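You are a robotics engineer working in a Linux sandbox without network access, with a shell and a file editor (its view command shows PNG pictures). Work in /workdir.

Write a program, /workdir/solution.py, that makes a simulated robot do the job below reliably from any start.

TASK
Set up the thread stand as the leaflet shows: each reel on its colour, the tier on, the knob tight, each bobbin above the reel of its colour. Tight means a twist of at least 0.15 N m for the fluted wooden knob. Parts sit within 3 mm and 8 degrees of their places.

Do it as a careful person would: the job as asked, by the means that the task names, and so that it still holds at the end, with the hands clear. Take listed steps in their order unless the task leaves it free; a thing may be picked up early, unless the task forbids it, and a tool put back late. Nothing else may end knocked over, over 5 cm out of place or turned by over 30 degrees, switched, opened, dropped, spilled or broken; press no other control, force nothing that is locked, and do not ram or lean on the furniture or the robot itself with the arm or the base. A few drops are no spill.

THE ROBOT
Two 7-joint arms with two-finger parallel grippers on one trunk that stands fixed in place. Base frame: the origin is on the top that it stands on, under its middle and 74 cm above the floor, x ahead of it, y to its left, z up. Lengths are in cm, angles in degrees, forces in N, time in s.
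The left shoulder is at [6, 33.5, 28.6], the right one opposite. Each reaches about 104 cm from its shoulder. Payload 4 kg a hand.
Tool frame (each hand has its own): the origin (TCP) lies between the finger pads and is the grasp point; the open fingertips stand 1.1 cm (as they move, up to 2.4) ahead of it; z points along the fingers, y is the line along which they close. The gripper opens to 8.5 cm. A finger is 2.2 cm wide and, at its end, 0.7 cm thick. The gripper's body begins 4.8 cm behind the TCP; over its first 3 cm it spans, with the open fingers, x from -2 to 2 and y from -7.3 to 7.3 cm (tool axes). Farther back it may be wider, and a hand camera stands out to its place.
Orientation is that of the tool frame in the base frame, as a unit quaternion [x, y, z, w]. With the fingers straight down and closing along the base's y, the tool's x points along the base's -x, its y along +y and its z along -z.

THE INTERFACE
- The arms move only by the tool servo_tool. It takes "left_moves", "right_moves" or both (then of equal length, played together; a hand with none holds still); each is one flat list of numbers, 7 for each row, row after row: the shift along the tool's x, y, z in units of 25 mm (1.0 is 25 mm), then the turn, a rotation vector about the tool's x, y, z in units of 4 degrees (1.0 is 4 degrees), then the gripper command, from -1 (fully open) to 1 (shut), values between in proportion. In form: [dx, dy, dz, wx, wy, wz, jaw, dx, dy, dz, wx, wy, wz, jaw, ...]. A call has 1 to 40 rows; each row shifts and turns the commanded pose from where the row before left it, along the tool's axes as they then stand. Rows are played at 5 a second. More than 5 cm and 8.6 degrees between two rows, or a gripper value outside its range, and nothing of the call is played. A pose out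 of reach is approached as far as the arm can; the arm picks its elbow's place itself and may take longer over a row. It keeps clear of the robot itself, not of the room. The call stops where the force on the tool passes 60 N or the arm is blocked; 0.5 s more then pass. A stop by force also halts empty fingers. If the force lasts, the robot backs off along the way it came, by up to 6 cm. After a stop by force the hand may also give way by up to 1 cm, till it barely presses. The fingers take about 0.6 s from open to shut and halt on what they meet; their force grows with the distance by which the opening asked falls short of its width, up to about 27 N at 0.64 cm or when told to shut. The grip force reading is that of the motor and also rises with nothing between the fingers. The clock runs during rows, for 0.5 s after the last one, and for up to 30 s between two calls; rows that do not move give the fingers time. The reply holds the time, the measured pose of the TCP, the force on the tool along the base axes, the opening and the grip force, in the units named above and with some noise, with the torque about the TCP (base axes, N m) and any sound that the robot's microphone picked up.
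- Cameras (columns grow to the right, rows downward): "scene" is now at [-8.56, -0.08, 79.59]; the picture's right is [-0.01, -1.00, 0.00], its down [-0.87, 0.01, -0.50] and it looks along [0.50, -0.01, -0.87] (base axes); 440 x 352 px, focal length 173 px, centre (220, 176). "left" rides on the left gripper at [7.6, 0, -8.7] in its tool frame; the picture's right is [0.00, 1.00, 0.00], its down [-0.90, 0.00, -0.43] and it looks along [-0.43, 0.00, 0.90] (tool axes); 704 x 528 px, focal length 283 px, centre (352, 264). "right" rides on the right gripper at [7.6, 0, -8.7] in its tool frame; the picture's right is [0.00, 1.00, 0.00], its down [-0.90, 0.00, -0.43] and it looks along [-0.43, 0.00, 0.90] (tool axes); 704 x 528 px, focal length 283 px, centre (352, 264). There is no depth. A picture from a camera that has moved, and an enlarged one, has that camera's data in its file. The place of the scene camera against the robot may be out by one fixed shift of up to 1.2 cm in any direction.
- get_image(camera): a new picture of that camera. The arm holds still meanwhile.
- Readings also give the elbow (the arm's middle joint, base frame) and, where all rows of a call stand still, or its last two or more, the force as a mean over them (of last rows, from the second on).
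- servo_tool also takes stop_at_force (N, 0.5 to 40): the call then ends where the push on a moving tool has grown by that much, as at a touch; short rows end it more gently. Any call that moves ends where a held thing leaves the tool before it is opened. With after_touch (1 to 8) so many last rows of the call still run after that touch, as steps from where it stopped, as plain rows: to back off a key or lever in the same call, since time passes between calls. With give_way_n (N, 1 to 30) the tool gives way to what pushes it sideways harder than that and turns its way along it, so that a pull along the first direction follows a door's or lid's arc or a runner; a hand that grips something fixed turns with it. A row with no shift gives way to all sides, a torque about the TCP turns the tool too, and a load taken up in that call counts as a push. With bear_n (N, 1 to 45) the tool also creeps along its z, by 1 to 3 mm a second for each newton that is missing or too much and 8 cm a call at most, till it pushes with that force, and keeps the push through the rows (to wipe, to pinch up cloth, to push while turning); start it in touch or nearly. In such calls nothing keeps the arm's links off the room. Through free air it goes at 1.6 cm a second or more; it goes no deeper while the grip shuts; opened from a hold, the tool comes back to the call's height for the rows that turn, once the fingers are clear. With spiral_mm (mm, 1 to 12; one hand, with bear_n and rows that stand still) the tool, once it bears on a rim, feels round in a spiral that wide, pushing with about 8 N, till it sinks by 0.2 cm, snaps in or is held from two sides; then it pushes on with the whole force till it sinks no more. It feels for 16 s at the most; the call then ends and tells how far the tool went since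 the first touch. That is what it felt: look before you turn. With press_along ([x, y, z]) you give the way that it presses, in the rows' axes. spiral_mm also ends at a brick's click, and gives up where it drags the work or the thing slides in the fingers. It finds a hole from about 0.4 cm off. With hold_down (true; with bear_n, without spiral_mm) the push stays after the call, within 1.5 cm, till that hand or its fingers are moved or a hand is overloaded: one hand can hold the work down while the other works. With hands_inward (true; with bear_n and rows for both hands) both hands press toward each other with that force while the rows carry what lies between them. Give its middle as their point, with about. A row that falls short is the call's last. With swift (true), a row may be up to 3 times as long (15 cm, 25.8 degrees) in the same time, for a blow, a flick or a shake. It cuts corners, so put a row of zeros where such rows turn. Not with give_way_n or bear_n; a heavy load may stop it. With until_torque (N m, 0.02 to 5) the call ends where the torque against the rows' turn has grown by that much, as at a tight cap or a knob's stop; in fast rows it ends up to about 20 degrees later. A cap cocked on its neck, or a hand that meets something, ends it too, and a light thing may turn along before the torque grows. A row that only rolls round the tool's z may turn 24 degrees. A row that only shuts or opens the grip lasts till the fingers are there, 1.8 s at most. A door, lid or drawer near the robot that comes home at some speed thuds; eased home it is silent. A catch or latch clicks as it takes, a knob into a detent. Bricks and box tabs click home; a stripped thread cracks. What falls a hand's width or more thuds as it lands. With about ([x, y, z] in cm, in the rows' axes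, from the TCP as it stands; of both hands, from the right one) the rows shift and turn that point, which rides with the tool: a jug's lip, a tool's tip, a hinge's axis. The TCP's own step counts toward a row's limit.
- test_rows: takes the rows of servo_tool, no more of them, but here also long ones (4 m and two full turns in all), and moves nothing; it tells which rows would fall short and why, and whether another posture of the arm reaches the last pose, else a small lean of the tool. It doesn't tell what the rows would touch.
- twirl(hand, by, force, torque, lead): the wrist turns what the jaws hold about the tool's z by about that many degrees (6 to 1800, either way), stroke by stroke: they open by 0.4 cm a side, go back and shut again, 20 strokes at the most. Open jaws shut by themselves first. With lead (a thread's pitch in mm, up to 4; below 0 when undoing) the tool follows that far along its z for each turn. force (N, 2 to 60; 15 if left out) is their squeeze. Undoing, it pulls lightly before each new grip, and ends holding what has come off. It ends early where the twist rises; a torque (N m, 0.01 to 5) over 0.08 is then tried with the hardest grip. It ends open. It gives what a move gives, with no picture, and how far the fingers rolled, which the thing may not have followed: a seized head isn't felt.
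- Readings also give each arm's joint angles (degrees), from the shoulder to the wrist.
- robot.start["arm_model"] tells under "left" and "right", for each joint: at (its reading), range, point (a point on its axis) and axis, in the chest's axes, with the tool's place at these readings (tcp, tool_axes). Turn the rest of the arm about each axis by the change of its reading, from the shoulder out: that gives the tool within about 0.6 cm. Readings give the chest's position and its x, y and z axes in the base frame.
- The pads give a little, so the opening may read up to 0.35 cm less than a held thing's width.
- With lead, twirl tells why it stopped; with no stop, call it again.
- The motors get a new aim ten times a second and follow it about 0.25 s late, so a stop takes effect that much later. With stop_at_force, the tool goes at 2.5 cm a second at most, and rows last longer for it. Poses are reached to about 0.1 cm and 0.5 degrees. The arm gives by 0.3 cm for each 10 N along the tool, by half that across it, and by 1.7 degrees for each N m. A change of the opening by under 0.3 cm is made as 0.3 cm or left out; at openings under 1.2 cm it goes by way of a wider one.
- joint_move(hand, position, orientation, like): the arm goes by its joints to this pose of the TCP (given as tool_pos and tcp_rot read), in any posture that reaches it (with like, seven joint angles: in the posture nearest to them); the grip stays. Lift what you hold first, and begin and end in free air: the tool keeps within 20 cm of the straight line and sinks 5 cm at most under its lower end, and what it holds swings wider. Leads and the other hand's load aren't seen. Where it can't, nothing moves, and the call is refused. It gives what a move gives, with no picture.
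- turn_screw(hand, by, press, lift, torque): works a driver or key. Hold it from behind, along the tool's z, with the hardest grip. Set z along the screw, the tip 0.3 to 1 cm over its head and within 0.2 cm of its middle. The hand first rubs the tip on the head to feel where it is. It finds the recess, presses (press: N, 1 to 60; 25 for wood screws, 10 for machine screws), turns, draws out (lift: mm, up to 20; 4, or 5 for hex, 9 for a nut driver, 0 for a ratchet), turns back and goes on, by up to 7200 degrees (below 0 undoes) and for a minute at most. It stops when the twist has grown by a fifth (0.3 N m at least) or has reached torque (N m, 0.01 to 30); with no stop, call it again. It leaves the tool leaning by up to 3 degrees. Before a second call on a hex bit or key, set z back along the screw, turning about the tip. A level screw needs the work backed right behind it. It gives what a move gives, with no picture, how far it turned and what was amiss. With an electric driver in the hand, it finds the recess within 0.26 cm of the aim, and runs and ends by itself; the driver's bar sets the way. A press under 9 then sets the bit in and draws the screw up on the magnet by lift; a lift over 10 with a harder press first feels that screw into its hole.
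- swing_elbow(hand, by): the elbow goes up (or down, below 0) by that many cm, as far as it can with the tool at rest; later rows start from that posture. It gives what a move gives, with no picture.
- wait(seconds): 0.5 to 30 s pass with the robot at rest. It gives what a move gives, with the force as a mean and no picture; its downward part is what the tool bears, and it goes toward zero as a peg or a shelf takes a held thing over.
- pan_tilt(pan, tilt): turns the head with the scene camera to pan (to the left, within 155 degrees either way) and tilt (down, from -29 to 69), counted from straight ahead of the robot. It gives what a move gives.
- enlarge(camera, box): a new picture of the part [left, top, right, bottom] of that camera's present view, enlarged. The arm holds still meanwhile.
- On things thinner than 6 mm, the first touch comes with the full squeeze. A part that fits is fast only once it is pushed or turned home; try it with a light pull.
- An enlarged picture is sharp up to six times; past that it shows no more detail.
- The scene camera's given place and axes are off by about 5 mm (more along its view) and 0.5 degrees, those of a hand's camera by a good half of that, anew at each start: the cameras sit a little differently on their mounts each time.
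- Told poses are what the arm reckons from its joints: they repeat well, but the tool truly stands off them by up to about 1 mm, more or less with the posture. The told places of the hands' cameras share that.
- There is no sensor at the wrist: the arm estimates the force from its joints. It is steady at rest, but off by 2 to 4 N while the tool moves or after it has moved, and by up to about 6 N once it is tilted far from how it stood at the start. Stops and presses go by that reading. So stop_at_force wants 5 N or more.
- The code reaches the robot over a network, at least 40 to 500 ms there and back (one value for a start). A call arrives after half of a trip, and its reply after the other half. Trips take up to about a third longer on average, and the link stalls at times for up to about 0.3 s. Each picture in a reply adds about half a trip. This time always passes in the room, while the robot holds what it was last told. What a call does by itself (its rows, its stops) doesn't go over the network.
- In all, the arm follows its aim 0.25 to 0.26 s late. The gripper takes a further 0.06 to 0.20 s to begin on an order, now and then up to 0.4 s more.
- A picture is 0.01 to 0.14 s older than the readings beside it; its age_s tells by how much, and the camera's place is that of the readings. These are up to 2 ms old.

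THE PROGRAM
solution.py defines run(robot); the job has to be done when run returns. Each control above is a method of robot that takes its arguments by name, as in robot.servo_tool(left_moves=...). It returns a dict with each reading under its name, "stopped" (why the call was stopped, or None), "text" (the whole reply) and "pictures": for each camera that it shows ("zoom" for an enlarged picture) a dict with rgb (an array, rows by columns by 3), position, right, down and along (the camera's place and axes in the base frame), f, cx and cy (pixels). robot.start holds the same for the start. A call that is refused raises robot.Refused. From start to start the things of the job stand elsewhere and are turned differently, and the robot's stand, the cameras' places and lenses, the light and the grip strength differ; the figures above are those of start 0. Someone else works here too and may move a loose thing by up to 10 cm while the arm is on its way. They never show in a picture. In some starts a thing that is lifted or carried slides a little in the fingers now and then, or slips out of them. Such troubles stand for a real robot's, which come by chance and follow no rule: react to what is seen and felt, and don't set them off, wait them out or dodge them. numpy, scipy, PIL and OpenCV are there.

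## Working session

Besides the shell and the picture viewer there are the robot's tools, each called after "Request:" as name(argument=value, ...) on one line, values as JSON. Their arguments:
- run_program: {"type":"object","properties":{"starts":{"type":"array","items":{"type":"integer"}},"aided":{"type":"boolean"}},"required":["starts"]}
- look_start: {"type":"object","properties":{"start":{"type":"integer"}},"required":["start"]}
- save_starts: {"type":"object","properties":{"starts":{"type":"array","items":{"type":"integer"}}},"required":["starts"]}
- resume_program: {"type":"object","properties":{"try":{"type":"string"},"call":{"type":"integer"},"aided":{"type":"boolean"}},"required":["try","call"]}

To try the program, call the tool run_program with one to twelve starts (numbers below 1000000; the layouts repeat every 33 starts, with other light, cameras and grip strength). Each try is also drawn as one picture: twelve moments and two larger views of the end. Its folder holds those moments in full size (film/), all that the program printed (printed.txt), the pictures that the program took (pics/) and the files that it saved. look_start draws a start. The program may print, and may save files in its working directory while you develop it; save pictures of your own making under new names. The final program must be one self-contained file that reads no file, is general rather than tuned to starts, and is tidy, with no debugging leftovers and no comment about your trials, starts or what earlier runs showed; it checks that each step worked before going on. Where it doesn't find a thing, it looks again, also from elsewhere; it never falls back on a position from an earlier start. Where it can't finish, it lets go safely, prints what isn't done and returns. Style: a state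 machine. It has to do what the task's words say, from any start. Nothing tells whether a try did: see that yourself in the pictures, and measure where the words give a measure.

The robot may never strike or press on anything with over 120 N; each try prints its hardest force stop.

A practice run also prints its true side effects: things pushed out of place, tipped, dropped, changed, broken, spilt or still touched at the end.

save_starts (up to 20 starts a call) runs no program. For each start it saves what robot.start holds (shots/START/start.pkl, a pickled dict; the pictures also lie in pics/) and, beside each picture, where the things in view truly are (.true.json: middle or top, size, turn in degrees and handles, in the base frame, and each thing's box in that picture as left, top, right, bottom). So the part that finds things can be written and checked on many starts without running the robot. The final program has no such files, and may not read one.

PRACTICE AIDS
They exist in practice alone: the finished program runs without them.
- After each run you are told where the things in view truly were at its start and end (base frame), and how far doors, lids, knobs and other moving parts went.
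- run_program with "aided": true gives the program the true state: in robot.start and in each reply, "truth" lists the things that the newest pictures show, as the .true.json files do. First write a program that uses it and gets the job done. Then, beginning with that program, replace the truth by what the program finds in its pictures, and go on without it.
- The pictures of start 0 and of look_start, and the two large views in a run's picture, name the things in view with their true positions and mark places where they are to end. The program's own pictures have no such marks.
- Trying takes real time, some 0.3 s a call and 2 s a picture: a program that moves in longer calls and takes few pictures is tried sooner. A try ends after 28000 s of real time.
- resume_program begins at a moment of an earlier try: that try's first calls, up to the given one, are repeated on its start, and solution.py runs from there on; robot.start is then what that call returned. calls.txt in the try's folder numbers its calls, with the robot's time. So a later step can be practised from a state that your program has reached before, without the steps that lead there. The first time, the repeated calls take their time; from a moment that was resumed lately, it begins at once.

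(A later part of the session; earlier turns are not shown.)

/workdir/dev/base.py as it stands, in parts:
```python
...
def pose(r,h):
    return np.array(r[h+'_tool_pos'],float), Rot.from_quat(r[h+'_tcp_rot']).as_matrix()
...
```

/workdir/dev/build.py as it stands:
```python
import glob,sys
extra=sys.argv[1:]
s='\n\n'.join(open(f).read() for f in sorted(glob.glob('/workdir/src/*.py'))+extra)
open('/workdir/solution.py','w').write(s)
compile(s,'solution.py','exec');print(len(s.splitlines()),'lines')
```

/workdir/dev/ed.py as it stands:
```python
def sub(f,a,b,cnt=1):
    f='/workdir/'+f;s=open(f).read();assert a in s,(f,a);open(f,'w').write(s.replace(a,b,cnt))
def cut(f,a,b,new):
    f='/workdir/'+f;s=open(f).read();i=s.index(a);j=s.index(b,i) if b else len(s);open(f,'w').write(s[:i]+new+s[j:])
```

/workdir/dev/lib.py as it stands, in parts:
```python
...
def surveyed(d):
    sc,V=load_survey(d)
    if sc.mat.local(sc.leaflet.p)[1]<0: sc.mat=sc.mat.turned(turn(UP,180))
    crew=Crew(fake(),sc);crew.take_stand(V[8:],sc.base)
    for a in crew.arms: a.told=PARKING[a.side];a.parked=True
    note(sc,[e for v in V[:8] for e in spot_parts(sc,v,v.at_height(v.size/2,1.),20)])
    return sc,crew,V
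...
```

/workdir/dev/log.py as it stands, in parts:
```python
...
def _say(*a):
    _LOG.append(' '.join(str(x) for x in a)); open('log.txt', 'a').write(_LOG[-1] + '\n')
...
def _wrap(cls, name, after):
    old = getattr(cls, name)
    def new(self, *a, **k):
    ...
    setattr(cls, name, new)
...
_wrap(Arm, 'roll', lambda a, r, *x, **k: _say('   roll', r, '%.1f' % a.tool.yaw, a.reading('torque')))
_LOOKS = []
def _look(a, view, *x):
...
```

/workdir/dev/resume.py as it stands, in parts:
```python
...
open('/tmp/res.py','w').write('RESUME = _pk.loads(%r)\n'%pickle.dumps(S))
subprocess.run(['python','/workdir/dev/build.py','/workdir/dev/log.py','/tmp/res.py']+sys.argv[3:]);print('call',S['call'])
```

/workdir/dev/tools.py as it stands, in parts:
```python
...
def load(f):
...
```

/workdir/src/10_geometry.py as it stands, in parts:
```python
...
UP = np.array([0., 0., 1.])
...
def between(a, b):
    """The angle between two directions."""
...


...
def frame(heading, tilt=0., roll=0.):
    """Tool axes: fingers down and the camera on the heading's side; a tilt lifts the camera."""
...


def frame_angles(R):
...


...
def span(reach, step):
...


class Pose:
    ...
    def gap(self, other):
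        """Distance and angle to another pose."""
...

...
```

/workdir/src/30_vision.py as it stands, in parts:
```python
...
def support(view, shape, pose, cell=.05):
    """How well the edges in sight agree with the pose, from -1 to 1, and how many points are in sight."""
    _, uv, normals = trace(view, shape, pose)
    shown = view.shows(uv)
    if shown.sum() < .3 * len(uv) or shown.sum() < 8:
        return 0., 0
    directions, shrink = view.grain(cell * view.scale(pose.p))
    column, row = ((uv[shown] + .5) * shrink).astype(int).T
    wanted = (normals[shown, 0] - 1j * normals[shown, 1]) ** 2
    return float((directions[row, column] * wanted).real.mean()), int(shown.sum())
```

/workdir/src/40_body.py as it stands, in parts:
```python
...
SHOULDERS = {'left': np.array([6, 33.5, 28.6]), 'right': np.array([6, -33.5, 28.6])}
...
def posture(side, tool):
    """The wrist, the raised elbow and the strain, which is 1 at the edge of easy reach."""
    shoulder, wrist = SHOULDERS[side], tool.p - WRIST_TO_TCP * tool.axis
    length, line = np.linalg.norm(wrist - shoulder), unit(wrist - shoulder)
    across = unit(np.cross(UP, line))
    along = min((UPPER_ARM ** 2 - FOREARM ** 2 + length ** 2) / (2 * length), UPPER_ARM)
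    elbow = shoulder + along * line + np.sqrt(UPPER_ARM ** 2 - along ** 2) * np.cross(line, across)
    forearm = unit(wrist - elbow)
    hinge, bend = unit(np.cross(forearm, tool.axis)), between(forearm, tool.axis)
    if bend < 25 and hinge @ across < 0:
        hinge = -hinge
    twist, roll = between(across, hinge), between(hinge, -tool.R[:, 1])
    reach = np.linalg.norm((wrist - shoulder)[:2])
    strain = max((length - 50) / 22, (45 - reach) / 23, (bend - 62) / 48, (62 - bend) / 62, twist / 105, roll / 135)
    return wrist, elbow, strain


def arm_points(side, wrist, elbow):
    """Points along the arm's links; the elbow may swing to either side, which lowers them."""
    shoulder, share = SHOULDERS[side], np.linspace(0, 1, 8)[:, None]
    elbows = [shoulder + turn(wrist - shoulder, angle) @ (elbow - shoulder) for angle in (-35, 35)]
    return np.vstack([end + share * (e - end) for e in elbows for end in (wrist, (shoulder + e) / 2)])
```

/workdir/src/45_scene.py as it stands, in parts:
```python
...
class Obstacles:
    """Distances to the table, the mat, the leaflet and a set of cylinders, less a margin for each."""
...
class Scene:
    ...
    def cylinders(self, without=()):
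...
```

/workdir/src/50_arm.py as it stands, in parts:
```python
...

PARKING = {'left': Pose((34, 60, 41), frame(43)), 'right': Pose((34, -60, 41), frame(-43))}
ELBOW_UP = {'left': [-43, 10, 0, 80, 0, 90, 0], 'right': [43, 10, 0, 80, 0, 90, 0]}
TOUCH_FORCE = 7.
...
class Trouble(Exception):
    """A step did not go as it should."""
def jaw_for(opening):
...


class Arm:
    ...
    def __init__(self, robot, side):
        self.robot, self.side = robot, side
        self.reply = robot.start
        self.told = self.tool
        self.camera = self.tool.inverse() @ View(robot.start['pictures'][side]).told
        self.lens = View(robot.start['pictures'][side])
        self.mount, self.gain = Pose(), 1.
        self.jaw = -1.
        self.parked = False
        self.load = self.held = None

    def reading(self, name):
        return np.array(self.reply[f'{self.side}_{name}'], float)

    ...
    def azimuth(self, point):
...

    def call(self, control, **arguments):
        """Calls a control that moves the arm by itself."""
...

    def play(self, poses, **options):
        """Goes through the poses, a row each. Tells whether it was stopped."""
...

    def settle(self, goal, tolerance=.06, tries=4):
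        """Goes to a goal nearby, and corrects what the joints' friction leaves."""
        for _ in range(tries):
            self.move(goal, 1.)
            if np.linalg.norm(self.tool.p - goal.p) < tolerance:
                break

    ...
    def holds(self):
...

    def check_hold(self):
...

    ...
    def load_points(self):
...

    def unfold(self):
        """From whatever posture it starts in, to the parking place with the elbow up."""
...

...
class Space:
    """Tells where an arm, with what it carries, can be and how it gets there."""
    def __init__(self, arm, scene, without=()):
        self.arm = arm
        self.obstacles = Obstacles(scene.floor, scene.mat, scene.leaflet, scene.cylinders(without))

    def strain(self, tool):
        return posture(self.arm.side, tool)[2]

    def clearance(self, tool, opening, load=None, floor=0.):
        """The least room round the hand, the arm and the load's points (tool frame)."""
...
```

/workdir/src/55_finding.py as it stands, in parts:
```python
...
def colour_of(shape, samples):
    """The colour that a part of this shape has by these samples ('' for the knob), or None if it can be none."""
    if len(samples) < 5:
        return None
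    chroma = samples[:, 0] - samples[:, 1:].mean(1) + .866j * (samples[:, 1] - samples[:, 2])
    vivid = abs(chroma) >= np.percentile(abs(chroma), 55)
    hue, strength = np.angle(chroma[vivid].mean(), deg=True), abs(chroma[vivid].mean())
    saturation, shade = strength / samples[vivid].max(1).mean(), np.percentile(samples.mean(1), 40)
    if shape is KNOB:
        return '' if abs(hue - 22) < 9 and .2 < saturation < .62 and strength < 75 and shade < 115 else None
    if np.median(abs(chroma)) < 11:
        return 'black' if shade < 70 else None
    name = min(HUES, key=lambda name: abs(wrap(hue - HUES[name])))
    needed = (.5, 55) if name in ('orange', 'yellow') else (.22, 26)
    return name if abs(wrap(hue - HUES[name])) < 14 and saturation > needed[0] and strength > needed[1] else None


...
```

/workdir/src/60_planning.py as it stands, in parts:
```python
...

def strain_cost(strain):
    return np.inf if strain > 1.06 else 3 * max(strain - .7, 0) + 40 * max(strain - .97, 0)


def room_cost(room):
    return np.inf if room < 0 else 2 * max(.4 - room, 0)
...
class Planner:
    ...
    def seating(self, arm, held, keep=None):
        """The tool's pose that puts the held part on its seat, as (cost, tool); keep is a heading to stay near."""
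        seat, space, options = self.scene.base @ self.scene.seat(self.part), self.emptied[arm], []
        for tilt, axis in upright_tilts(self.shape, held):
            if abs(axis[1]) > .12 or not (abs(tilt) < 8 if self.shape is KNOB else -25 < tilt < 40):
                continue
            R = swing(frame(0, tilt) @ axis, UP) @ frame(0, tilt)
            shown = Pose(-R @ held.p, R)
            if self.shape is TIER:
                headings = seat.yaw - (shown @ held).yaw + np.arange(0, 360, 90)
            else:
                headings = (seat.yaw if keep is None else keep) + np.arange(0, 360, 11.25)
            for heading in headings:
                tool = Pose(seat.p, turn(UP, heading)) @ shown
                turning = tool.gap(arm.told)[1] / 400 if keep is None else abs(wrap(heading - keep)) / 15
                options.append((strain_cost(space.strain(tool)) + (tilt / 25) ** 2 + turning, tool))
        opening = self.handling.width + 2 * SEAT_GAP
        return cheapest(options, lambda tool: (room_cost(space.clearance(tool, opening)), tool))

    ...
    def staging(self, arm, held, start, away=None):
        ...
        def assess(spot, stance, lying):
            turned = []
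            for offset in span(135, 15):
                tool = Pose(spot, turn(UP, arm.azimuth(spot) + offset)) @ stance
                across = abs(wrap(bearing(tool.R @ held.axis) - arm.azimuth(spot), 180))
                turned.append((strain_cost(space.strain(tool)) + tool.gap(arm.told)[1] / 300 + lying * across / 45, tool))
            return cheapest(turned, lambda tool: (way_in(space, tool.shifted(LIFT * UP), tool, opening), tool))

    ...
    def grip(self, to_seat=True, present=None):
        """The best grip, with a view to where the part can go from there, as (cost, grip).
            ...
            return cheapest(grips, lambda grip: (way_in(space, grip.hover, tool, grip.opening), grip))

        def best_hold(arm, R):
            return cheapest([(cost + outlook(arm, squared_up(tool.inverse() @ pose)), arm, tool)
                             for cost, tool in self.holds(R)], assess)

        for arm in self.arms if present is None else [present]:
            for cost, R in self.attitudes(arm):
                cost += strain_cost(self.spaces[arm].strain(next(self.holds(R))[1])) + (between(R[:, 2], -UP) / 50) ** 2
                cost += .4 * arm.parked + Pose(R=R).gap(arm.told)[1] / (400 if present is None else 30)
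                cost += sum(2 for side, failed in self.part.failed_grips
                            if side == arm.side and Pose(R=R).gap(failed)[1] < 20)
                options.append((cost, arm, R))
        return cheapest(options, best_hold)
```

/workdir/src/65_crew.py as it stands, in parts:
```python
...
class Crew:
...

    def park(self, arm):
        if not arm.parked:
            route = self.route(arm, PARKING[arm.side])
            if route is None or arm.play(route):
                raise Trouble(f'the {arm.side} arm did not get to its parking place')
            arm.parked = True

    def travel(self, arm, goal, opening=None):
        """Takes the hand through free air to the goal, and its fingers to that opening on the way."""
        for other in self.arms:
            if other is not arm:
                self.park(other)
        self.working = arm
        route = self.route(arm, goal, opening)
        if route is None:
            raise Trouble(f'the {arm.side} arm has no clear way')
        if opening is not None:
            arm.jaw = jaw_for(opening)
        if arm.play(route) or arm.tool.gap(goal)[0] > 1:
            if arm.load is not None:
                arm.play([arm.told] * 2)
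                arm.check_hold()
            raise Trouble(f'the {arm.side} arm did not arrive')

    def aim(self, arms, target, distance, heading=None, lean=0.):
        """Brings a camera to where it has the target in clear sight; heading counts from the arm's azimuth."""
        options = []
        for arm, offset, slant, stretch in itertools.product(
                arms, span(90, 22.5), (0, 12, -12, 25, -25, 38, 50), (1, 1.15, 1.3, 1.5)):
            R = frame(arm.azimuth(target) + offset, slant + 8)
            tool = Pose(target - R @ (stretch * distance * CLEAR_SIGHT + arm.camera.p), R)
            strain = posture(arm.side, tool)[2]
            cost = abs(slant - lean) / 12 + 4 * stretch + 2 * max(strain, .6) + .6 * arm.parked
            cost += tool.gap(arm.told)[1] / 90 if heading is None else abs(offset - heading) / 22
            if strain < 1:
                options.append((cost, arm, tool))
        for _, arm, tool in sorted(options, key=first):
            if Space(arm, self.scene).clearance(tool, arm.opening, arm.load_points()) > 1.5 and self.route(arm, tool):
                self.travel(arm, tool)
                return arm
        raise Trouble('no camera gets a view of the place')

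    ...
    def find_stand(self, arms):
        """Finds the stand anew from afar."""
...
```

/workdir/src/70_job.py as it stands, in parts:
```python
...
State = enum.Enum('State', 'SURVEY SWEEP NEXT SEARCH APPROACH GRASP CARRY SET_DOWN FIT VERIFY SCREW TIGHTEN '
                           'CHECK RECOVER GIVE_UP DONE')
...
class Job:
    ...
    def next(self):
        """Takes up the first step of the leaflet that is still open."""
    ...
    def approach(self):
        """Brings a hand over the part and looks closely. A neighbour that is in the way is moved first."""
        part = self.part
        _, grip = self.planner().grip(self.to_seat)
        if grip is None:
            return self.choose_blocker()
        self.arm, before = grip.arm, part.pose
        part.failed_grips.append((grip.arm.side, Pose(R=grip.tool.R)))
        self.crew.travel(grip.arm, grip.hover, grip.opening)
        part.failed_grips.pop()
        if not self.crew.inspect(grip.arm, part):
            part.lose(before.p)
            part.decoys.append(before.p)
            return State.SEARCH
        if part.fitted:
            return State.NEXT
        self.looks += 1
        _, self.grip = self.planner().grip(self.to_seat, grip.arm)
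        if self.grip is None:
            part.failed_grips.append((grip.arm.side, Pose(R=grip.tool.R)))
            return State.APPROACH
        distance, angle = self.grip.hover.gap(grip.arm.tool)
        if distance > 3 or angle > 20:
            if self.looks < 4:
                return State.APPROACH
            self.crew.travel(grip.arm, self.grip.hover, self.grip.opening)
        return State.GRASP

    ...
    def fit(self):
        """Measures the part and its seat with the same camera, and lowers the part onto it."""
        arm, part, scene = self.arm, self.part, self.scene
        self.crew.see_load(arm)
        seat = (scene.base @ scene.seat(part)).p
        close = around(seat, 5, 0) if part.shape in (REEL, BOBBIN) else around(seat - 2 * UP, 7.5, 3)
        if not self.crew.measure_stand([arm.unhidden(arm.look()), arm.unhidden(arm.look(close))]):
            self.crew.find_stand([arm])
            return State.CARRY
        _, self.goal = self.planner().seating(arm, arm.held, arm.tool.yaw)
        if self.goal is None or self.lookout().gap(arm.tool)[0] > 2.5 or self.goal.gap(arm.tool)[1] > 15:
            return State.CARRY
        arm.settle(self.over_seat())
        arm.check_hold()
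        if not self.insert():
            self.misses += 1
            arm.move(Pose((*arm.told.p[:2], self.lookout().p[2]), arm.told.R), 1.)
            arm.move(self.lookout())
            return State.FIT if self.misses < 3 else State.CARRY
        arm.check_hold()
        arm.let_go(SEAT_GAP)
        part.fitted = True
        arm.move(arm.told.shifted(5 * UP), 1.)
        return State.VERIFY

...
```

```bash
cd /workdir && cat > /tmp/e1.py <<'EOF'
exec(open('/workdir/dev/ed.py').read())
# posture
sub('src/40_body.py', """    reach = np.linalg.norm((wrist - shoulder)[:2])
    strain = max((length - 50) / 22, (45 - reach) / 23, (bend - 62) / 48, (62 - bend) / 62, twist / 105, roll / 135)
    return wrist, elbow, strain
""", """    reach = np.linalg.norm((wrist - shoulder)[:2])
    slope = between(line, UP) - between(line, elbow - shoulder)
    strain = max((length - 50) / 22, (45 - reach) / 23, (35 - slope) / 27, (bend - 62) / 48, (62 - bend) / 62,
                 twist / 105, roll / 135)
    return wrist, elbow, strain
""")
sub('src/50_arm.py', """PARKING = {'left': Pose((34, 60, 41), frame(43)), 'right': Pose((34, -60, 41), frame(-43))}
ELBOW_UP = {'left': [-43, 10, 0, 80, 0, 90, 0], 'right': [43, 10, 0, 80, 0, 90, 0]}""",
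"""PARKING = {'left': Pose((41, 62, 37), frame(39)), 'right': Pose((41, -62, 37), frame(-39))}
ELBOW_UP = {'left': [-39, 19, 0, 72, 0, 89, 0], 'right': [39, 19, 0, 72, 0, 89, 0]}""")
sub('src/50_arm.py', """        self.load = self.held = None

    def reading""", """        self.load = self.held = None
        self.missed_goals = []

    def reading""")
sub('src/50_arm.py', """    def settle(self, goal""", """    def follow(self, route):
        \"\"\"Goes along a route in stages, and keeps the elbow up. Tells whether it was stopped.\"\"\"
        while route:
            count = 1 + sum(1 for _ in itertools.takewhile(lambda pose: pose.gap(self.told)[1] < 35, route[1:16]))
            if self.play(route[:count]):
                return True
            route = route[count:]
            if self.swivel() > 20:
                self.call('swing_elbow', by=float(posture(self.side, self.tool)[1][2] - self.reading('elbow')[2] + 1))
        return False

    def swivel(self):
        \"\"\"How far the elbow has swung from its raised place.\"\"\"
        shoulder = SHOULDERS[self.side]
        wrist, raised, _ = posture(self.side, self.tool)
        return between(*(np.cross(wrist - shoulder, elbow - shoulder) for elbow in (raised, self.reading('elbow'))))

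    def wound_up(self):
        \"\"\"Whether the joints have got into a posture from which they can't follow a route.\"\"\"
        angles = self.reading('joint angles')
        return angles[1] < 0 or angles[5] < -30 or max(abs(angles[0] + self.azimuth(self.tool.p)), *abs(angles[2::2])) > 150

    def settle(self, goal""")
sub('src/50_arm.py', """        self.obstacles = Obstacles(scene.floor, scene.mat, scene.leaflet, scene.cylinders(without))

    def strain(self, tool):
        return posture(self.arm.side, tool)[2]
""", """        other_hand = [(pose.p, pose.p + 36 * UP, 11) for side, pose in PARKING.items() if side != arm.side]
        self.obstacles = Obstacles(scene.floor, scene.mat, scene.leaflet, scene.cylinders(without) + other_hand)

    def strain(self, tool):
        return posture(self.arm.side, tool)[2]

    def effort(self, tool):
        \"\"\"The cost of a pose by its strain, and by the goals like it that the arm has missed.\"\"\"
        gaps = [goal.gap(tool) for goal in self.arm.missed_goals]
        return strain_cost(self.strain(tool)) + sum(3 for distance, angle in gaps if distance < 12 and angle < 20)
""")
sub('src/60_planning.py', """def strain_cost(strain):
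    return np.inf if strain > 1.06 else 3 * max(strain - .7, 0) + 40 * max(strain - .97, 0)


""", "")
sub('src/40_body.py', """def arm_points(""", """def strain_cost(strain):
    return np.inf if strain > 1.06 else 3 * max(strain - .7, 0) + 40 * max(strain - .97, 0)


def arm_points(""")
sub('src/60_planning.py', "options.append((strain_cost(space.strain(tool)) + (tilt", "options.append((space.effort(tool) + (tilt")
sub('src/60_planning.py', "turned.append((strain_cost(space.strain(tool)) + tool.gap", "turned.append((space.effort(tool) + tool.gap")
sub('src/60_planning.py', "cost += strain_cost(self.spaces[arm].strain(next(self.holds(R))[1])) + (between", "cost += self.spaces[arm].effort(next(self.holds(R))[1]) + (between")
sub('src/70_job.py', """        part.failed_grips.append((grip.arm.side, Pose(R=grip.tool.R)))
        self.crew.travel(grip.arm, grip.hover, grip.opening)
        part.failed_grips.pop()
""", """        self.crew.travel(grip.arm, grip.hover, grip.opening)
""")
cut('src/65_crew.py', "    def park(self, arm):", "    def aim(", '''    def park(self, arm):
        if not arm.parked:
            route = self.route(arm, PARKING[arm.side])
            if route is None or arm.follow(route) or arm.wound_up() or arm.tool.gap(PARKING[arm.side])[0] > 1:
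                arm.unfold()
            arm.parked = True

    def travel(self, arm, goal, opening=None):
        """Takes the hand through free air to the goal, and its fingers to that opening on the way."""
        for other in self.arms:
            if other is not arm:
                self.park(other)
        self.working = arm
        if arm.wound_up():
            arm.unfold()
        route = self.route(arm, goal, opening)
        if route is not None and opening is not None:
            arm.jaw = jaw_for(opening)
        if route is None or arm.follow(route) or arm.tool.gap(goal)[0] > 1 or arm.tool.gap(goal)[1] > 4:
            if arm.load is not None:
                arm.play([arm.told] * 2)
                arm.check_hold()
            arm.missed_goals.append(goal)
            raise Trouble(f'the {arm.side} arm ' + ('has no clear way' if route is None else 'did not arrive'))

''')
sub('src/65_crew.py', """        options = []
        for arm, offset, slant, stretch in itertools.product(
                arms, span(90, 22.5), (0, 12, -12, 25, -25, 38, 50), (1, 1.15, 1.3, 1.5)):""",
"""        options, spaces = [], {arm: Space(arm, self.scene) for arm in arms}
        for arm, offset, slant, stretch in itertools.product(
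                arms, span(90, 22.5), (0, 12, -12, 25, -25, 38, 50), (1, .85, 1.15, 1.3, 1.5)):""")
sub('src/65_crew.py', """            strain = posture(arm.side, tool)[2]
            cost = abs(slant - lean) / 12 + 4 * stretch + 2 * max(strain, .6) + .6 * arm.parked
            cost += tool.gap(arm.told)[1] / 90 if heading is None else abs(offset - heading) / 22
            if strain < 1:
                options.append((cost, arm, tool))
        for _, arm, tool in sorted(options, key=first):
            if Space(arm, self.scene).clearance(tool, arm.opening, arm.load_points()) > 1.5 and self.route(arm, tool):""",
"""            cost = abs(slant - lean) / 12 + max(4 * (stretch - 1), 12 * (1 - stretch)) + .6 * arm.parked
            cost += tool.gap(arm.told)[1] / 90 if heading is None else abs(offset - heading) / 22
            if spaces[arm].strain(tool) < 1:
                options.append((cost + spaces[arm].effort(tool), arm, tool))
        for _, arm, tool in sorted(options, key=first):
            if spaces[arm].clearance(tool, arm.opening, arm.load_points()) > 1.5 and self.route(arm, tool):""")
# black
sub('src/55_finding.py', """        return 'black' if shade < 70 else None""", """        greenish = np.median(samples[:, 1] - samples[:, ::2].mean(1))
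        return 'black' if shade < 70 and greenish < 3 else None""")
# support
sub('src/30_vision.py', "    if shown.sum() < .3 * len(uv) or shown.sum() < 8:", "    if shown.sum() < np.clip(.3 * len(uv), 8, 40):")
EOF
python /tmp/e1.py && cat /tmp/col.py | head -50; cat /tmp/q.py; cat /tmp/p.py
```

```text
import os;os.environ['OMP_NUM_THREADS']='1';os.environ['OPENBLAS_NUM_THREADS']='1'
exec(open('/workdir/dev/lib.py').read());cv2.setNumThreads(1)
rows=[]
for d in sys.argv[2:]:
    s=int(d.split('start')[1]);T=truth(s)
    if os.path.exists(d+'/survey.pkl'):
        sc,V=load_survey(d);V=V[:8]
    else:
        sc,crew=restored(d,pickle.load(open(d+'/saves.pkl','rb'))[0]['call']);V=sweep_views(d)
    for v in V:
        for f in spot_parts(sc,v,v.at_height(v.size/2,1.),20):
            n={'reel':f.colour+' cotton reel','bobbin':f.colour+' wound bobbin','knob':'fluted wooden knob'}[f.shape.name]
            lab='?' if n not in T else 'T' if np.linalg.norm(np.array(T[n]['centre'])[:2]-f.pose.p[:2])<1 else 'F'
            _,uv,nr=trace(v,f.shape,f.pose);sh=v.shows(uv);D,k=v.grain(.05*v.scale(f.pose.p));c,r=((uv[sh]+.5)*k).astype(int).T
            w=(nr[sh,0]-1j*nr[sh,1])**2;val=(D[r,c]*w).real
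            skin=f.shape.skin[(unit(f.pose.local(v.camera.p)-f.shape.skin)*f.shape.normals).sum(1)>.45]
            u,vv=v.project(f.pose.p).astype(int);crop=cv2.getRectSubPix(v.rgb,(100,100),(float(u),float(vv))).astype(np.uint8)
            rows.append(dict(s=s,n=n,lab=lab,score=f.score,w=w,val=val,col=v.colours(f.pose.apply(skin)),p=f.pose.p,lean=f.pose.lean,crop=crop,weight=f.weight))
pickle.dump(rows,open(sys.argv[1],'wb'))
exec(open('/workdir/dev/lib.py').read())
for d in sys.argv[1:]:
    t=time.time();sc,crew,V=surveyed(d);T=truth(int(d.split('start')[1]));bad=[]
    for p in sc.parts:
        n={'reel':p.colour+' cotton reel','bobbin':p.colour+' wound bobbin','tier':'bobbin tier','knob':'fluted wooden knob'}[p.shape.name]
        if p.pose is None: bad.append(p.name+' missing')
        elif n in T and (np.linalg.norm((p.pose.p-T[n]['centre'])[:2])>.5 or abs(abs(wrap(p.pose.lean,180))-abs(wrap(T[n]['tilt'],180)))>12): bad.append('%s %s %.0f / %s %s'%(p.name,p.pose.p,p.pose.lean,T[n]['centre'],T[n]['tilt']))
    print(d,round(time.time()-t),bad)
exec(open('/workdir/dev/lib.py').read())
class R: pass
def fake():
    r=R();r.start=pickle.load(open('shots/0/start.pkl','rb'));return r
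for d in sys.argv[1:]:
    s=int(d.split('start')[1]);sc,V=load_survey(d);T=truth(s)
    if sc.mat.local(sc.leaflet.p)[1]<0: sc.mat=sc.mat.turned(turn(UP,180))
    crew=Crew(fake(),sc);print(s,crew.take_stand(V[8:],sc.base),end=' ')
    for a in crew.arms: a.told=PARKING[a.side];a.parked=True
    t=time.time();note(sc,[e for v in V[:8] for e in spot_parts(sc,v,v.at_height(v.size/2,1.),20)])
    print('missing',[p.name for p in sc.parts if p.pose is None],round(time.time()-t))
    for p in sc.parts:
        if p.pose is None: p.fitted=True;continue
        t=time.time();pl=Planner(sc,crew.arms,p);c,g=pl.grip();t=time.time()-t
        if g is None: print('  ',p.name,'NO GRIP',p.pose.p,round(p.pose.lean),round(t,1))
        elif c>2.5:
            held=g.tool.inverse()@p.pose;t2=time.time();c2,st=pl.staging(g.arm,held,p.pose.p)
            print('  ',p.name,round(p.pose.lean),'c%.1f'%c,frame_angles(g.tool.R).round(),'seat %.1f'%pl.seating(g.arm,held)[0],'stage %.1f'%c2,st and frame_angles(st.R).round(),'t %.1f %.1f'%(t,time.time()-t2))
        p.fitted=True
```

```bash
cd /workdir && cat > /tmp/t.py <<'EOF'
exec(open('/workdir/dev/lib.py').read())
rows=pickle.load(open('/tmp/r1.pkl','rb'))+pickle.load(open('/tmp/r2.pkl','rb'))
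out=[]
for r in rows:
    if r['n'].startswith('black'):
        s=r['col'];out.append((round(float(np.median(s[:,1]-s[:,::2].mean(1))),1),r['lab'],r['n'][6:9],r['s'],round(r['score'],2)))
print(sorted(out))
sc,crew,V=surveyed('runs/012_start0')
for a in crew.arms:
    print(posture(a.side,PARKING[a.side]), Space(a,sc).clearance(PARKING[a.side],8.5))
EOF
python /tmp/t.py
```

```text
[(-1.9, '?', 'cot', 4, 0.85), (-1.8, '?', 'cot', 4, 0.88), (-1.7, '?', 'wou', 4, 0.86), (-1.7, '?', 'wou', 30, 0.87), (-1.6, '?', 'wou', 16, 0.8), (-1.5, '?', 'wou', 10, 0.7), (-1.4, '?', 'cot', 16, 0.85), (-1.4, '?', 'cot', 26, 0.93), (-1.4, '?', 'wou', 2, 0.76), (-1.4, '?', 'wou', 5, 0.75), (-1.3, '?', 'cot', 2, 0.83), (-1.3, '?', 'cot', 2, 0.83), (-1.3, '?', 'cot', 2, 0.83), (-1.3, '?', 'cot', 5, 0.85), (-1.3, '?', 'cot', 5, 0.85), (-1.3, '?', 'cot', 10, 0.79), (-1.3, '?', 'cot', 10, 0.87), (-1.3, '?', 'cot', 10, 0.87), (-1.3, '?', 'wou', 1, 0.65), (-1.3, '?', 'wou', 6, 0.72), (-1.3, '?', 'wou', 10, 0.79), (-1.3, '?', 'wou', 16, 0.78), (-1.3, '?', 'wou', 26, 0.73), (-1.2, '?', 'cot', 6, 0.93), (-1.2, '?', 'cot', 6, 0.94), (-1.2, '?', 'cot', 16, 0.91), (-1.2, '?', 'cot', 26, 0.86), (-1.2, '?', 'wou', 3, 0.71), (-1.2, '?', 'wou', 22, 0.78), (-1.1, '?', 'cot', 26, 0.87), (-1.1, '?', 'cot', 26, 0.88), (-1.1, '?', 'wou', 3, 0.75), (-1.1, '?', 'wou', 6, 0.81), (-1.1, '?', 'wou', 22, 0.69), (-1.0, '?', 'cot', 27, 0.92), (-1.0, '?', 'cot', 30, 0.63), (-1.0, '?', 'cot', 30, 0.63), (-1.0, '?', 'cot', 30, 0.7), (-1.0, '?', 'wou', 6, 0.77), (-1.0, '?', 'wou', 18, 0.84), (-1.0, '?', 'wou', 26, 0.72), (-0.9, '?', 'cot', 3, 0.94), (-0.9, '?', 'cot', 6, 0.89), (-0.9, '?', 'cot', 30, 0.52), (-0.9, '?', 'cot', 30, 0.58), (-0.9, '?', 'cot', 30, 0.71), (-0.9, '?', 'wou', 5, 0.74), (-0.9, '?', 'wou', 7, 0.78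), (-0.9, '?', 'wou', 18, 0.83), (-0.9, '?', 'wou', 22, 0.74), (-0.8, '?', 'cot', 0, 0.85), (-0.7, '?', 'cot', 0, 0.97), (-0.7, '?', 'wou', 7, 0.74), (-0.7, '?', 'wou', 27, 0.76), (-0.6, '?', 'cot', 0, 0.98), (-0.6, '?', 'cot', 0, 0.98), (-0.6, '?', 'cot', 7, 0.84), (-0.6, '?', 'cot', 7, 0.84), (-0.6, '?', 'cot', 18, 0.79), (-0.6, '?', 'cot', 18, 0.79), (-0.6, '?', 'cot', 18, 0.79), (-0.5, '?', 'cot', 1, 0.84), (-0.5, '?', 'cot', 1, 0.84), (-0.5, '?', 'cot', 1, 0.84), (-0.5, '?', 'cot', 7, 0.76), (-0.5, '?', 'cot', 7, 0.79), (-0.5, '?', 'wou', 3, 0.75), (-0.4, '?', 'cot', 18, 0.74), (-0.4, '?', 'cot', 18, 0.74), (-0.4, '?', 'wou', 30, 0.77), (-0.2, '?', 'cot', 18, 0.56), (-0.2, '?', 'cot', 22, 0.64), (-0.2, '?', 'cot', 22, 0.69), (-0.2, '?', 'wou', 0, 0.55), (3.6, '?', 'wou', 27, 0.54), (3.9, '?', 'wou', 5, 0.65), (4.6, '?', 'cot', 16, 0.52), (5.1, '?', 'wou', 26, 0.5), (5.5, '?', 'wou', 6, 0.57), (5.8, '?', 'wou', 18, 0.5), (5.9, '?', 'wou', 27, 0.56), (6.0, '?', 'wou', 2, 0.55), (6.1, '?', 'wou', 7, 0.54), (6.1, '?', 'wou', 16, 0.55), (6.2, '?', 'wou', 27, 0.58), (6.2, '?', 'wou', 30, 0.52), (6.4, '?', 'wou', 5, 0.66), (6.4, '?', 'wou', 10, 0.56), (6.4, '?', 'wou', 18, 0.49), (6.5, '?', 'wou', 7, 0.56), (6.6, '?', 'wou', 10, 0.5), (6.8, '?', 'wou', 2, 0.55), (6.8, '?', 'wou', 26, 0.72), (6.9, '?', 'cot', 16, 0.51), (6.9, '?', 'wou', 4, 0.51), (6.9, '?', 'wou', 4, 0.59), (7.0, '?', 'cot', 0, 0.52), (7.2, '?', 'cot', 7, 0.5), (7.2, '?', 'wou', 2, 0.6), (7.2, '?', 'wou', 26, 0.5), (7.3, '?', 'wou', 2, 0.5), (7.3, '?', 'wou', 4, 0.61), (7.3, '?', 'wou', 18, 0.64), (7.3, '?', 'wou', 26, 0.5), (7.3, '?', 'wou', 30, 0.62), (7.4, '?', 'wou', 0, 0.54), (7.5, '?', 'wou', 2, 0.64), (7.5, '?', 'wou', 4, 0.63), (7.5, '?', 'wou', 5, 0.6), (7.5, '?', 'wou', 10, 0.51), (7.5, '?', 'wou',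 30, 0.54), (7.6, '?', 'wou', 26, 0.49), (7.7, '?', 'cot', 7, 0.56), (7.7, '?', 'wou', 4, 0.53), (7.7, '?', 'wou', 7, 0.56), (7.7, '?', 'wou', 7, 0.57), (7.7, '?', 'wou', 22, 0.56), (7.7, '?', 'wou', 22, 0.57), (7.8, '?', 'wou', 6, 0.51), (7.9, '?', 'wou', 0, 0.53), (7.9, '?', 'wou', 3, 0.57), (8.0, '?', 'wou', 1, 0.51), (8.2, '?', 'wou', 5, 0.54), (8.3, '?', 'wou', 2, 0.62), (8.3, '?', 'wou', 7, 0.55), (8.4, '?', 'cot', 7, 0.62), (8.4, '?', 'cot', 22, 0.49), (8.5, '?', 'wou', 7, 0.57)]
(array([41.  , 62.  , 67.95]), array([16.653, 42.175, 68.363]), 0.5903528465432081) 13.783132937981117
(array([ 41.  , -62.  ,  67.95]), array([ 16.653, -42.175,  68.363]), 0.5903528465432081) 35.732315
```

```bash
cd /workdir && cat > /tmp/e2.py <<'EOF'
exec(open('/workdir/dev/ed.py').read())
sub('src/55_finding.py', "shade < 70 and greenish < 3", "shade < 70 and greenish < 2")
sub('src/70_job.py', """            self.crew.find_stand([arm])
            return State.CARRY
""", """            self.misses += 1
            self.crew.find_stand([arm])
            raise Trouble('the stand was not where it had been')
""")
sub('dev/log.py', "_LOOKS = []", """def _posture(a, r, *x):
    q = a.reading('joint angles')
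    if a.swivel() > 12 or q[1] < 12 or abs(q[0] + a.azimuth(a.tool.p)) > 40 or max(abs(q[2::2])) > 120:
        _say('   posture', a.side, q.round(), 'swivel %.0f' % a.swivel(), a.tool.p.round(), frame_angles(a.tool.R).round())
_wrap(Arm, 'follow', _posture)
_wrap(Arm, 'unfold', lambda a, r: _say('   unfold', a.side, a.reading('joint angles').round()))
_LOOKS = []""")
EOF
python /tmp/e2.py && python dev/build.py dev/log.py && python /tmp/q.py runs/012_start0 runs/013_start1 runs/013_start26
```

```text
2126 lines
runs/012_start0 14 ['black bobbin missing']
runs/013_start1 18 ['purple bobbin [60.527 23.438  2.044] 24 / [60.4, 23.5, 1.7] 0']
runs/013_start26 19 []
```

Request:
run_program(starts=[0,1,2,5,6,9])

```text
start 0: the program ran to its end; ended at 1198 s after 637 calls; force stops 0; side effects: none; picture: runs/019_start0/film.png
truly, at the start (base frame, cm): thread stand base middle [51.8, 10.5, 6.8], turned 45.0 degrees; bobbin tier middle [66.7, 26.9, 2.4], turned -133.0 degrees; red cotton reel middle [42.9, -1.9, 3.3], turned 45.0 degrees; red wound bobbin middle [76.2, 35.8, 0.6], turned 47.0 degrees; orange cotton reel middle [67.7, 3.2, 3.3], turned -23.0 degrees; orange wound bobbin middle [59.0, 19.1, 1.7], turned 87.0 degrees; yellow cotton reel middle [45.4, 22.3, 1.3], turned -130.0 degrees; yellow wound bobbin middle [61.0, -3.2, 1.7], turned 153.0 degrees; green cotton reel middle [40.8, -19.0, 3.3], turned 149.0 degrees; green wound bobbin middle [74.4, 16.2, 1.7], turned 147.0 degrees; blue cotton reel middle [30.5, -11.6, 3.3], turned 36.0 degrees; blue wound bobbin middle [81.8, 28.0, 0.6], turned -18.0 degrees; purple cotton reel middle [20.6, -5.9, 2.2], turned -24.0 degrees; purple wound bobbin middle [68.1, 13.5, 1.7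], turned -106.0 degrees; pink cotton reel middle [34.7, 5.0, 3.3], turned 101.0 degrees; pink wound bobbin middle [59.0, -0.2, 1.7], turned -136.0 degrees
truly, at the end (base frame, cm): thread stand base middle [51.8, 10.5, 6.8], turned 45.0 degrees; bobbin tier middle [57.5, 22.3, 3.3], turned -123.0 degrees; red cotton reel middle [56.0, 6.2, 4.9], turned -39.0 degrees; orange cotton reel middle [57.8, 10.4, 4.9], turned -19.0 degrees; orange wound bobbin middle [59.0, 19.1, 1.7], turned 87.0 degrees; yellow cotton reel middle [56.0, 14.7, 4.9], turned -82.0 degrees; yellow wound bobbin middle [61.0, -3.2, 1.7], turned 153.0 degrees; green cotton reel middle [51.8, 16.4, 4.9], turned 160.0 degrees; blue cotton reel middle [47.6, 14.7, 4.9], turned 11.0 degrees; purple cotton reel middle [45.8, 10.4, 4.9], turned 47.0 degrees; purple wound bobbin middle [68.1, 13.5, 1.7], turned -106.0 degrees; pink cotton reel middle [47.6, 6.2, 4.9], turned 108.0 degrees; pink wound bobbin middle [59.0, -0.2, 1.7], turned -136.0 degrees; black cotton reel middle [51.8, 4.4, 4.9], turned 176.0 degrees; fluted wooden knob middle [25.4, 2.3, 1.6], turned -137.0 degrees
CARRY: the tier has slipped out of the fingers
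SEARCH: the left arm did not arrive
SEARCH: the tier is not to be seen
SEARCH: the tier is not to be seen
SEARCH: the tier is not to be seen
SEARCH: the tier is not to be seen
SEARCH: the tier is not to be seen
SEARCH: the tier is not to be seen
SEARCH: the tier is not to be seen
SEARCH: the tier is not to be seen
SEARCH: the tier is not to be seen
SEARCH: the tier is not to be seen
SEARCH: the tier is not to be seen
Not done: fit the tier, fit the knob, fit the green bobbin, fit the yellow bobbin, fit the orange bobbin, fit the red bobbin, fit the black bobbin, fit the pink bobbin, fit the purple bobbin, fit the blue bobbin, tighten the knob
fitted 8 tight False calls 637 setbacks 13

start 1: the program ran to its end; ended at 1034 s after 476 calls; force stops 0; side effects: none; picture: runs/019_start1/film.png
truly, at the start (base frame, cm): thread stand base middle [49.2, 4.0, 6.8], turned 90.0 degrees; bobbin tier middle [44.8, 26.9, 2.4], turned -53.0 degrees; red cotton reel middle [49.2, -9.5, 3.3], turned -75.0 degrees; red wound bobbin middle [68.8, 32.5, 0.6], turned 92.0 degrees; orange cotton reel middle [68.0, 15.3, 1.3], turned -89.0 degrees; orange wound bobbin middle [46.9, 14.8, 1.7], turned -4.0 degrees; yellow cotton reel middle [49.9, -31.0, 1.3], turned 12.0 degrees; yellow wound bobbin middle [63.1, 6.1, 1.7], turned 28.0 degrees; green cotton reel middle [61.6, -26.7, 3.3], turned -162.0 degrees; green wound bobbin middle [63.0, -5.0, 1.7], turned -27.0 degrees; blue cotton reel middle [52.2, -19.9, 3.3], turned 41.0 degrees; blue wound bobbin middle [56.4, 42.5, 0.6], turned -2.0 degrees; purple cotton reel middle [35.0, -26.1, 1.3], turned 93.0 degrees; purple wound bobbin middle [60.4, 23.5, 1.7], turned -32.0 degrees; pink cotton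 reel middle [62.7, 1.4, 3.3], turned 77.0 degrees; pink wound bobbin middle [37.9, 9.9, 1.1], turned 48.0 degrees
truly, at the end (base frame, cm): thread stand base middle [49.2, 4.0, 6.8], turned 90.0 degrees; bobbin tier middle [49.3, 4.0, 9.8], turned -91.0 degrees; red cotton reel middle [55.2, 4.0, 4.9], turned -129.0 degrees; red wound bobbin middle [54.2, 3.9, 9.8], turned 87.0 degrees; orange cotton reel middle [53.5, 8.3, 4.9], turned -31.0 degrees; orange wound bobbin middle [52.8, 7.4, 9.8], turned 60.0 degrees; yellow wound bobbin middle [49.3, 9.0, 9.8], turned 50.0 degrees; green cotton reel middle [44.9, 8.3, 4.9], turned -158.0 degrees; green wound bobbin middle [45.9, 7.5, 9.8], turned -31.0 degrees; blue cotton reel middle [43.2, 4.0, 4.9], turned 63.0 degrees; blue wound bobbin middle [56.4, 42.5, 0.6], turned -2.0 degrees; purple cotton reel middle [45.0, -0.2, 4.9], turned -165.0 degrees; purple wound bobbin middle [60.4, 23.5, 1.7], turned -32.0 degrees; pink cotton reel middle [49.3, -2.0, 4.9], turned 77.0 degrees; pink wound bobbin middle [37.8, 9.9, 1.1], turned 48.0 degrees; black cotton reel middle [53.5, -0.3, 4.9], turned 110.0 degrees
SEARCH: the tier is not to be seen
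APPROACH: no hand gets at the black bobbin
APPROACH: no hand gets at the black bobbin
APPROACH: no hand gets at the black bobbin
APPROACH: no hand gets at the black bobbin
APPROACH: no hand gets at the black bobbin
APPROACH: no hand gets at the black bobbin
APPROACH: no hand gets at the black bobbin
APPROACH: no hand gets at the black bobbin
APPROACH: no hand gets at the black bobbin
APPROACH: no hand gets at the black bobbin
APPROACH: no hand gets at the black bobbin
APPROACH: no hand gets at the black bobbin
APPROACH: no hand gets at the black bobbin
Not done: fit the black bobbin, fit the pink bobbin, fit the purple bobbin, fit the blue bobbin
fitted 14 tight True calls 476 setbacks 14

start 2: the program ran to its end; ended at 901 s after 447 calls; force stops 0; side effects: none; picture: runs/019_start2/film.png
truly, at the start (base frame, cm): thread stand base middle [49.2, -6.0, 6.8], turned 90.0 degrees; bobbin tier middle [46.4, 14.5, 2.4], turned 90.0 degrees; red cotton reel middle [50.3, -19.3, 3.3], turned 162.0 degrees; red wound bobbin middle [62.7, 32.9, 0.6], turned -52.0 degrees; orange cotton reel middle [65.0, -15.3, 3.3], turned 151.0 degrees; orange wound bobbin middle [57.9, 17.4, 1.7], turned -33.0 degrees; yellow cotton reel middle [35.8, -26.8, 1.3], turned 86.0 degrees; yellow wound bobbin middle [62.0, -9.9, 1.7], turned -70.0 degrees; green cotton reel middle [64.9, -35.9, 3.3], turned -174.0 degrees; green wound bobbin middle [55.2, 11.5, 1.7], turned -70.0 degrees; blue cotton reel middle [54.6, -32.6, 3.3], turned -45.0 degrees; blue wound bobbin middle [48.7, 29.3, 0.6], turned 65.0 degrees; purple cotton reel middle [41.5, -40.3, 2.2], turned -97.0 degrees; purple wound bobbin middle [61.9, -5.5, 1.7], turned 100.0 degrees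; pink cotton reel middle [58.2, -23.9, 3.3], turned 24.0 degrees; pink wound bobbin middle [66.5, 11.4, 1.1], turned -26.0 degrees
truly, at the end (base frame, cm): thread stand base middle [49.1, -6.0, 6.8], turned 89.0 degrees; bobbin tier middle [49.2, -6.0, 9.8], turned 89.0 degrees; red cotton reel middle [55.1, -6.0, 4.9], turned 136.0 degrees; red wound bobbin middle [54.1, -6.1, 9.8], turned -93.0 degrees; orange cotton reel middle [53.4, -1.8, 4.9], turned -167.0 degrees; orange wound bobbin middle [52.7, -2.5, 9.8], turned -63.0 degrees; yellow cotton reel middle [49.2, 0.0, 4.9], turned 63.0 degrees; yellow wound bobbin middle [49.2, -1.1, 9.8], turned -114.0 degrees; green cotton reel middle [44.9, -1.7, 4.9], turned -178.0 degrees; green wound bobbin middle [45.7, -2.5, 9.8], turned -82.0 degrees; blue cotton reel middle [43.1, -5.9, 4.9], turned -41.0 degrees; blue wound bobbin middle [44.2, -5.9, 9.8], turned 16.0 degrees; purple cotton reel middle [44.8, -10.1, 4.9], turned -124.0 degrees; purple wound bobbin middle [45.7, -9.4, 9.8], turned 83.0 degrees; pink cotton reel middle [49.0, -12.0, 4.9], turned 132.0 degrees; pink wound bobbin middle [49.1, -10.9, 9.8], turned 26.0 degrees
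The thread stand is set up.
fitted 18 tight True calls 447 setbacks 0

start 5: the program ran to its end; ended at 1002 s after 489 calls; force stops 0; side effects: none; picture: runs/019_start5/film.png
truly, at the start (base frame, cm): thread stand base middle [49.5, 9.9, 6.8], turned 126.0 degrees; bobbin tier middle [64.3, 26.9, 2.4], turned 45.0 degrees; red cotton reel middle [42.9, -1.9, 3.3], turned 45.0 degrees; red wound bobbin middle [81.6, 23.6, 1.7], turned -105.0 degrees; orange cotton reel middle [71.3, 8.0, 3.3], turned 152.0 degrees; orange wound bobbin middle [78.8, 19.1, 1.7], turned 108.0 degrees; yellow cotton reel middle [28.4, 1.3, 3.3], turned -95.0 degrees; yellow wound bobbin middle [53.4, 23.8, 1.7], turned 76.0 degrees; green cotton reel middle [42.7, -19.4, 3.3], turned 43.0 degrees; green wound bobbin middle [63.4, 5.6, 1.7], turned -81.0 degrees; blue cotton reel middle [35.1, -12.4, 3.3], turned -28.0 degrees; blue wound bobbin middle [83.5, 31.9, 0.6], turned -157.0 degrees; purple cotton reel middle [21.3, -11.1, 2.2], turned 69.0 degrees; purple wound bobbin middle [62.1, -0.7, 1.7], turned 104.0 degrees; pink cotton reel middle [35.9, 2.6, 3.3], turned 59.0 degrees; pink wound bobbin middle [70.4, 1.5, 0.6], turned -90.0 degrees
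truly, at the end (base frame, cm): thread stand base middle [49.5, 9.9, 6.8], turned 126.0 degrees; bobbin tier middle [49.6, 9.9, 9.8], turned 36.0 degrees; red cotton reel middle [54.3, 13.4, 4.9], turned 110.0 degrees; red wound bobbin middle [53.6, 12.8, 9.8], turned -105.0 degrees; orange cotton reel middle [50.5, 15.9, 4.9], turned 128.0 degrees; orange wound bobbin middle [50.3, 14.8, 9.8], turned -176.0 degrees; yellow cotton reel middle [46.0, 14.8, 4.9], turned 170.0 degrees; yellow wound bobbin middle [46.7, 13.8, 9.8], turned 0.0 degrees; green cotton reel middle [43.6, 10.8, 4.9], turned 48.0 degrees; green wound bobbin middle [44.8, 10.6, 9.8], turned -79.0 degrees; blue cotton reel middle [44.7, 6.3, 4.9], turned -31.0 degrees; blue wound bobbin middle [45.7, 7.0, 9.8], turned -83.0 degrees; purple cotton reel middle [48.6, 4.0, 4.9], turned 20.0 degrees; purple wound bobbin middle [48.9, 5.0, 9.8], turned 59.0 degrees; pink cotton reel middle [53.1, 5.1, 4.9], turned 14.0 degrees; pink wound bobbin middle [52.5, 5.9, 9.8], turned -142.0 degrees
CARRY: there is no place for the knob
FIT: the stand was not where it had been
FIT: the stand was not where it had been
CARRY: the left arm has no clear way
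CARRY: the left arm has no clear way
The thread stand is set up.
fitted 18 tight True calls 489 setbacks 5

start 6: the program ran to its end; ended at 859 s after 447 calls; force stops 0; side effects: none; picture: runs/019_start6/film.png
truly, at the start (base frame, cm): thread stand base middle [51.8, 10.5, 6.8], turned 45.0 degrees; bobbin tier middle [66.3, 19.4, 2.4], turned -132.0 degrees; red cotton reel middle [42.9, -1.9, 3.3], turned 45.0 degrees; red wound bobbin middle [84.4, 26.2, 0.6], turned -97.0 degrees; orange cotton reel middle [29.3, 7.6, 1.3], turned 38.0 degrees; orange wound bobbin middle [75.5, 15.8, 1.7], turned 62.0 degrees; yellow cotton reel middle [57.3, -0.2, 3.3], turned -41.0 degrees; yellow wound bobbin middle [62.1, 1.1, 1.7], turned -170.0 degrees; green cotton reel middle [37.3, -21.1, 2.2], turned 162.0 degrees; green wound bobbin middle [49.7, 26.1, 1.0], turned -140.0 degrees; blue cotton reel middle [39.6, -11.7, 3.3], turned -76.0 degrees; blue wound bobbin middle [69.0, 33.2, 1.7], turned -130.0 degrees; purple cotton reel middle [19.5, -5.5, 2.2], turned 127.0 degrees; purple wound bobbin middle [70.2, 5.9, 1.7], turned -28.0 degrees; pink cotton reel middle [47.7, -13.7, 3.3], turned 120.0 degrees; pink wound bobbin middle [75.4, 6.2, 0.6], turned -111.0 degrees
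truly, at the end (base frame, cm): thread stand base middle [51.7, 10.5, 6.8], turned 45.0 degrees; bobbin tier middle [51.7, 10.5, 9.8], turned -135.0 degrees; red cotton reel middle [55.9, 6.1, 4.9], turned 21.0 degrees; red wound bobbin middle [55.1, 7.0, 9.8], turned -25.0 degrees; orange cotton reel middle [57.7, 10.4, 4.9], turned 81.0 degrees; orange wound bobbin middle [56.6, 10.4, 9.8], turned 51.0 degrees; yellow cotton reel middle [56.0, 14.6, 4.9], turned 6.0 degrees; yellow wound bobbin middle [55.2, 14.0, 9.8], turned -67.0 degrees; green cotton reel middle [51.7, 16.4, 4.9], turned 117.0 degrees; green wound bobbin middle [51.7, 15.4, 9.8], turned -122.0 degrees; blue cotton reel middle [47.5, 14.7, 4.9], turned -59.0 degrees; blue wound bobbin middle [48.3, 13.9, 9.8], turned 149.0 degrees; purple cotton reel middle [45.7, 10.6, 4.9], turned -162.0 degrees; purple wound bobbin middle [46.7, 10.5, 9.8], turned -57.0 degrees; pink cotton reel middle [47.4, 6.3, 4.9], turned 116.0 degrees; pink wound bobbin middle [48.2, 7.0, 9.8], turned -106.0 degrees
The thread stand is set up.
fitted 18 tight True calls 447 setbacks 0

start 9: the program ran to its end; ended at 1021 s after 520 calls; force stops 0; side effects: none; picture: runs/019_start9/film.png
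truly, at the start (base frame, cm): thread stand base middle [49.2, 4.0, 6.8], turned 90.0 degrees; bobbin tier middle [46.4, 24.5, 2.4], turned 90.0 degrees; red cotton reel middle [48.4, -8.8, 3.3], turned 105.0 degrees; red wound bobbin middle [59.1, 38.9, 0.6], turned -42.0 degrees; orange cotton reel middle [43.9, -17.7, 3.3], turned -60.0 degrees; orange wound bobbin middle [64.2, 21.4, 1.7], turned -88.0 degrees; yellow cotton reel middle [61.5, 1.5, 3.3], turned 27.0 degrees; yellow wound bobbin middle [52.4, -17.6, 1.7], turned 12.0 degrees; green cotton reel middle [60.7, -24.8, 3.3], turned 47.0 degrees; green wound bobbin middle [63.3, 9.6, 1.7], turned -84.0 degrees; blue cotton reel middle [49.0, -23.9, 3.3], turned -145.0 degrees; blue wound bobbin middle [54.5, 44.1, 0.6], turned -31.0 degrees; purple cotton reel middle [43.2, -30.4, 2.2], turned 133.0 degrees; purple wound bobbin middle [37.8, 8.6, 1.1], turned 74.0 degrees; pink cotton reel middle [39.4, -16.3, 3.3], turned -1.0 degrees; pink wound bobbin middle [65.2, -5.1, 1.7], turned 71.0 degrees
truly, at the end (base frame, cm): thread stand base middle [49.2, 4.0, 6.8], turned 90.0 degrees; bobbin tier middle [49.2, 4.0, 9.8], turned 90.0 degrees; red cotton reel middle [55.2, 3.9, 4.9], turned 66.0 degrees; red wound bobbin middle [54.1, 3.9, 9.8], turned -98.0 degrees; orange cotton reel middle [53.5, 8.2, 4.9], turned -60.0 degrees; orange wound bobbin middle [52.7, 7.4, 9.8], turned -79.0 degrees; yellow cotton reel middle [49.2, 10.0, 4.9], turned 99.0 degrees; yellow wound bobbin middle [49.2, 8.9, 9.8], turned 109.0 degrees; green cotton reel middle [45.0, 8.2, 4.9], turned 42.0 degrees; green wound bobbin middle [45.8, 7.4, 9.8], turned -133.0 degrees; blue cotton reel middle [43.2, 4.0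, 4.9], turned 162.0 degrees; blue wound bobbin middle [44.3, 4.0, 9.8], turned -95.0 degrees; purple cotton reel middle [44.9, -0.3, 4.9], turned 105.0 degrees; purple wound bobbin middle [45.7, 0.6, 9.8], turned 70.0 degrees; pink cotton reel middle [49.1, -2.0, 4.9], turned 61.0 degrees; pink wound bobbin middle [49.2, -0.9, 9.8], turned 162.0 degrees
CARRY: the knob has slipped out of the fingers
APPROACH: row 1 steps farther than a row can; nothing moved
APPROACH: row 1 steps farther than a row can; nothing moved
APPROACH: row 1 steps farther than a row can; nothing moved
APPROACH: row 1 steps farther than a row can; nothing moved
APPROACH: row 1 steps farther than a row can; nothing moved
APPROACH: row 1 steps farther than a row can; nothing moved
APPROACH: row 1 steps farther than a row can; nothing moved
APPROACH: row 1 steps farther than a row can; nothing moved
APPROACH: row 1 steps farther than a row can; nothing moved
APPROACH: row 1 steps farther than a row can; nothing moved
The thread stand is set up.
fitted 18 tight True calls 510 setbacks 11
```

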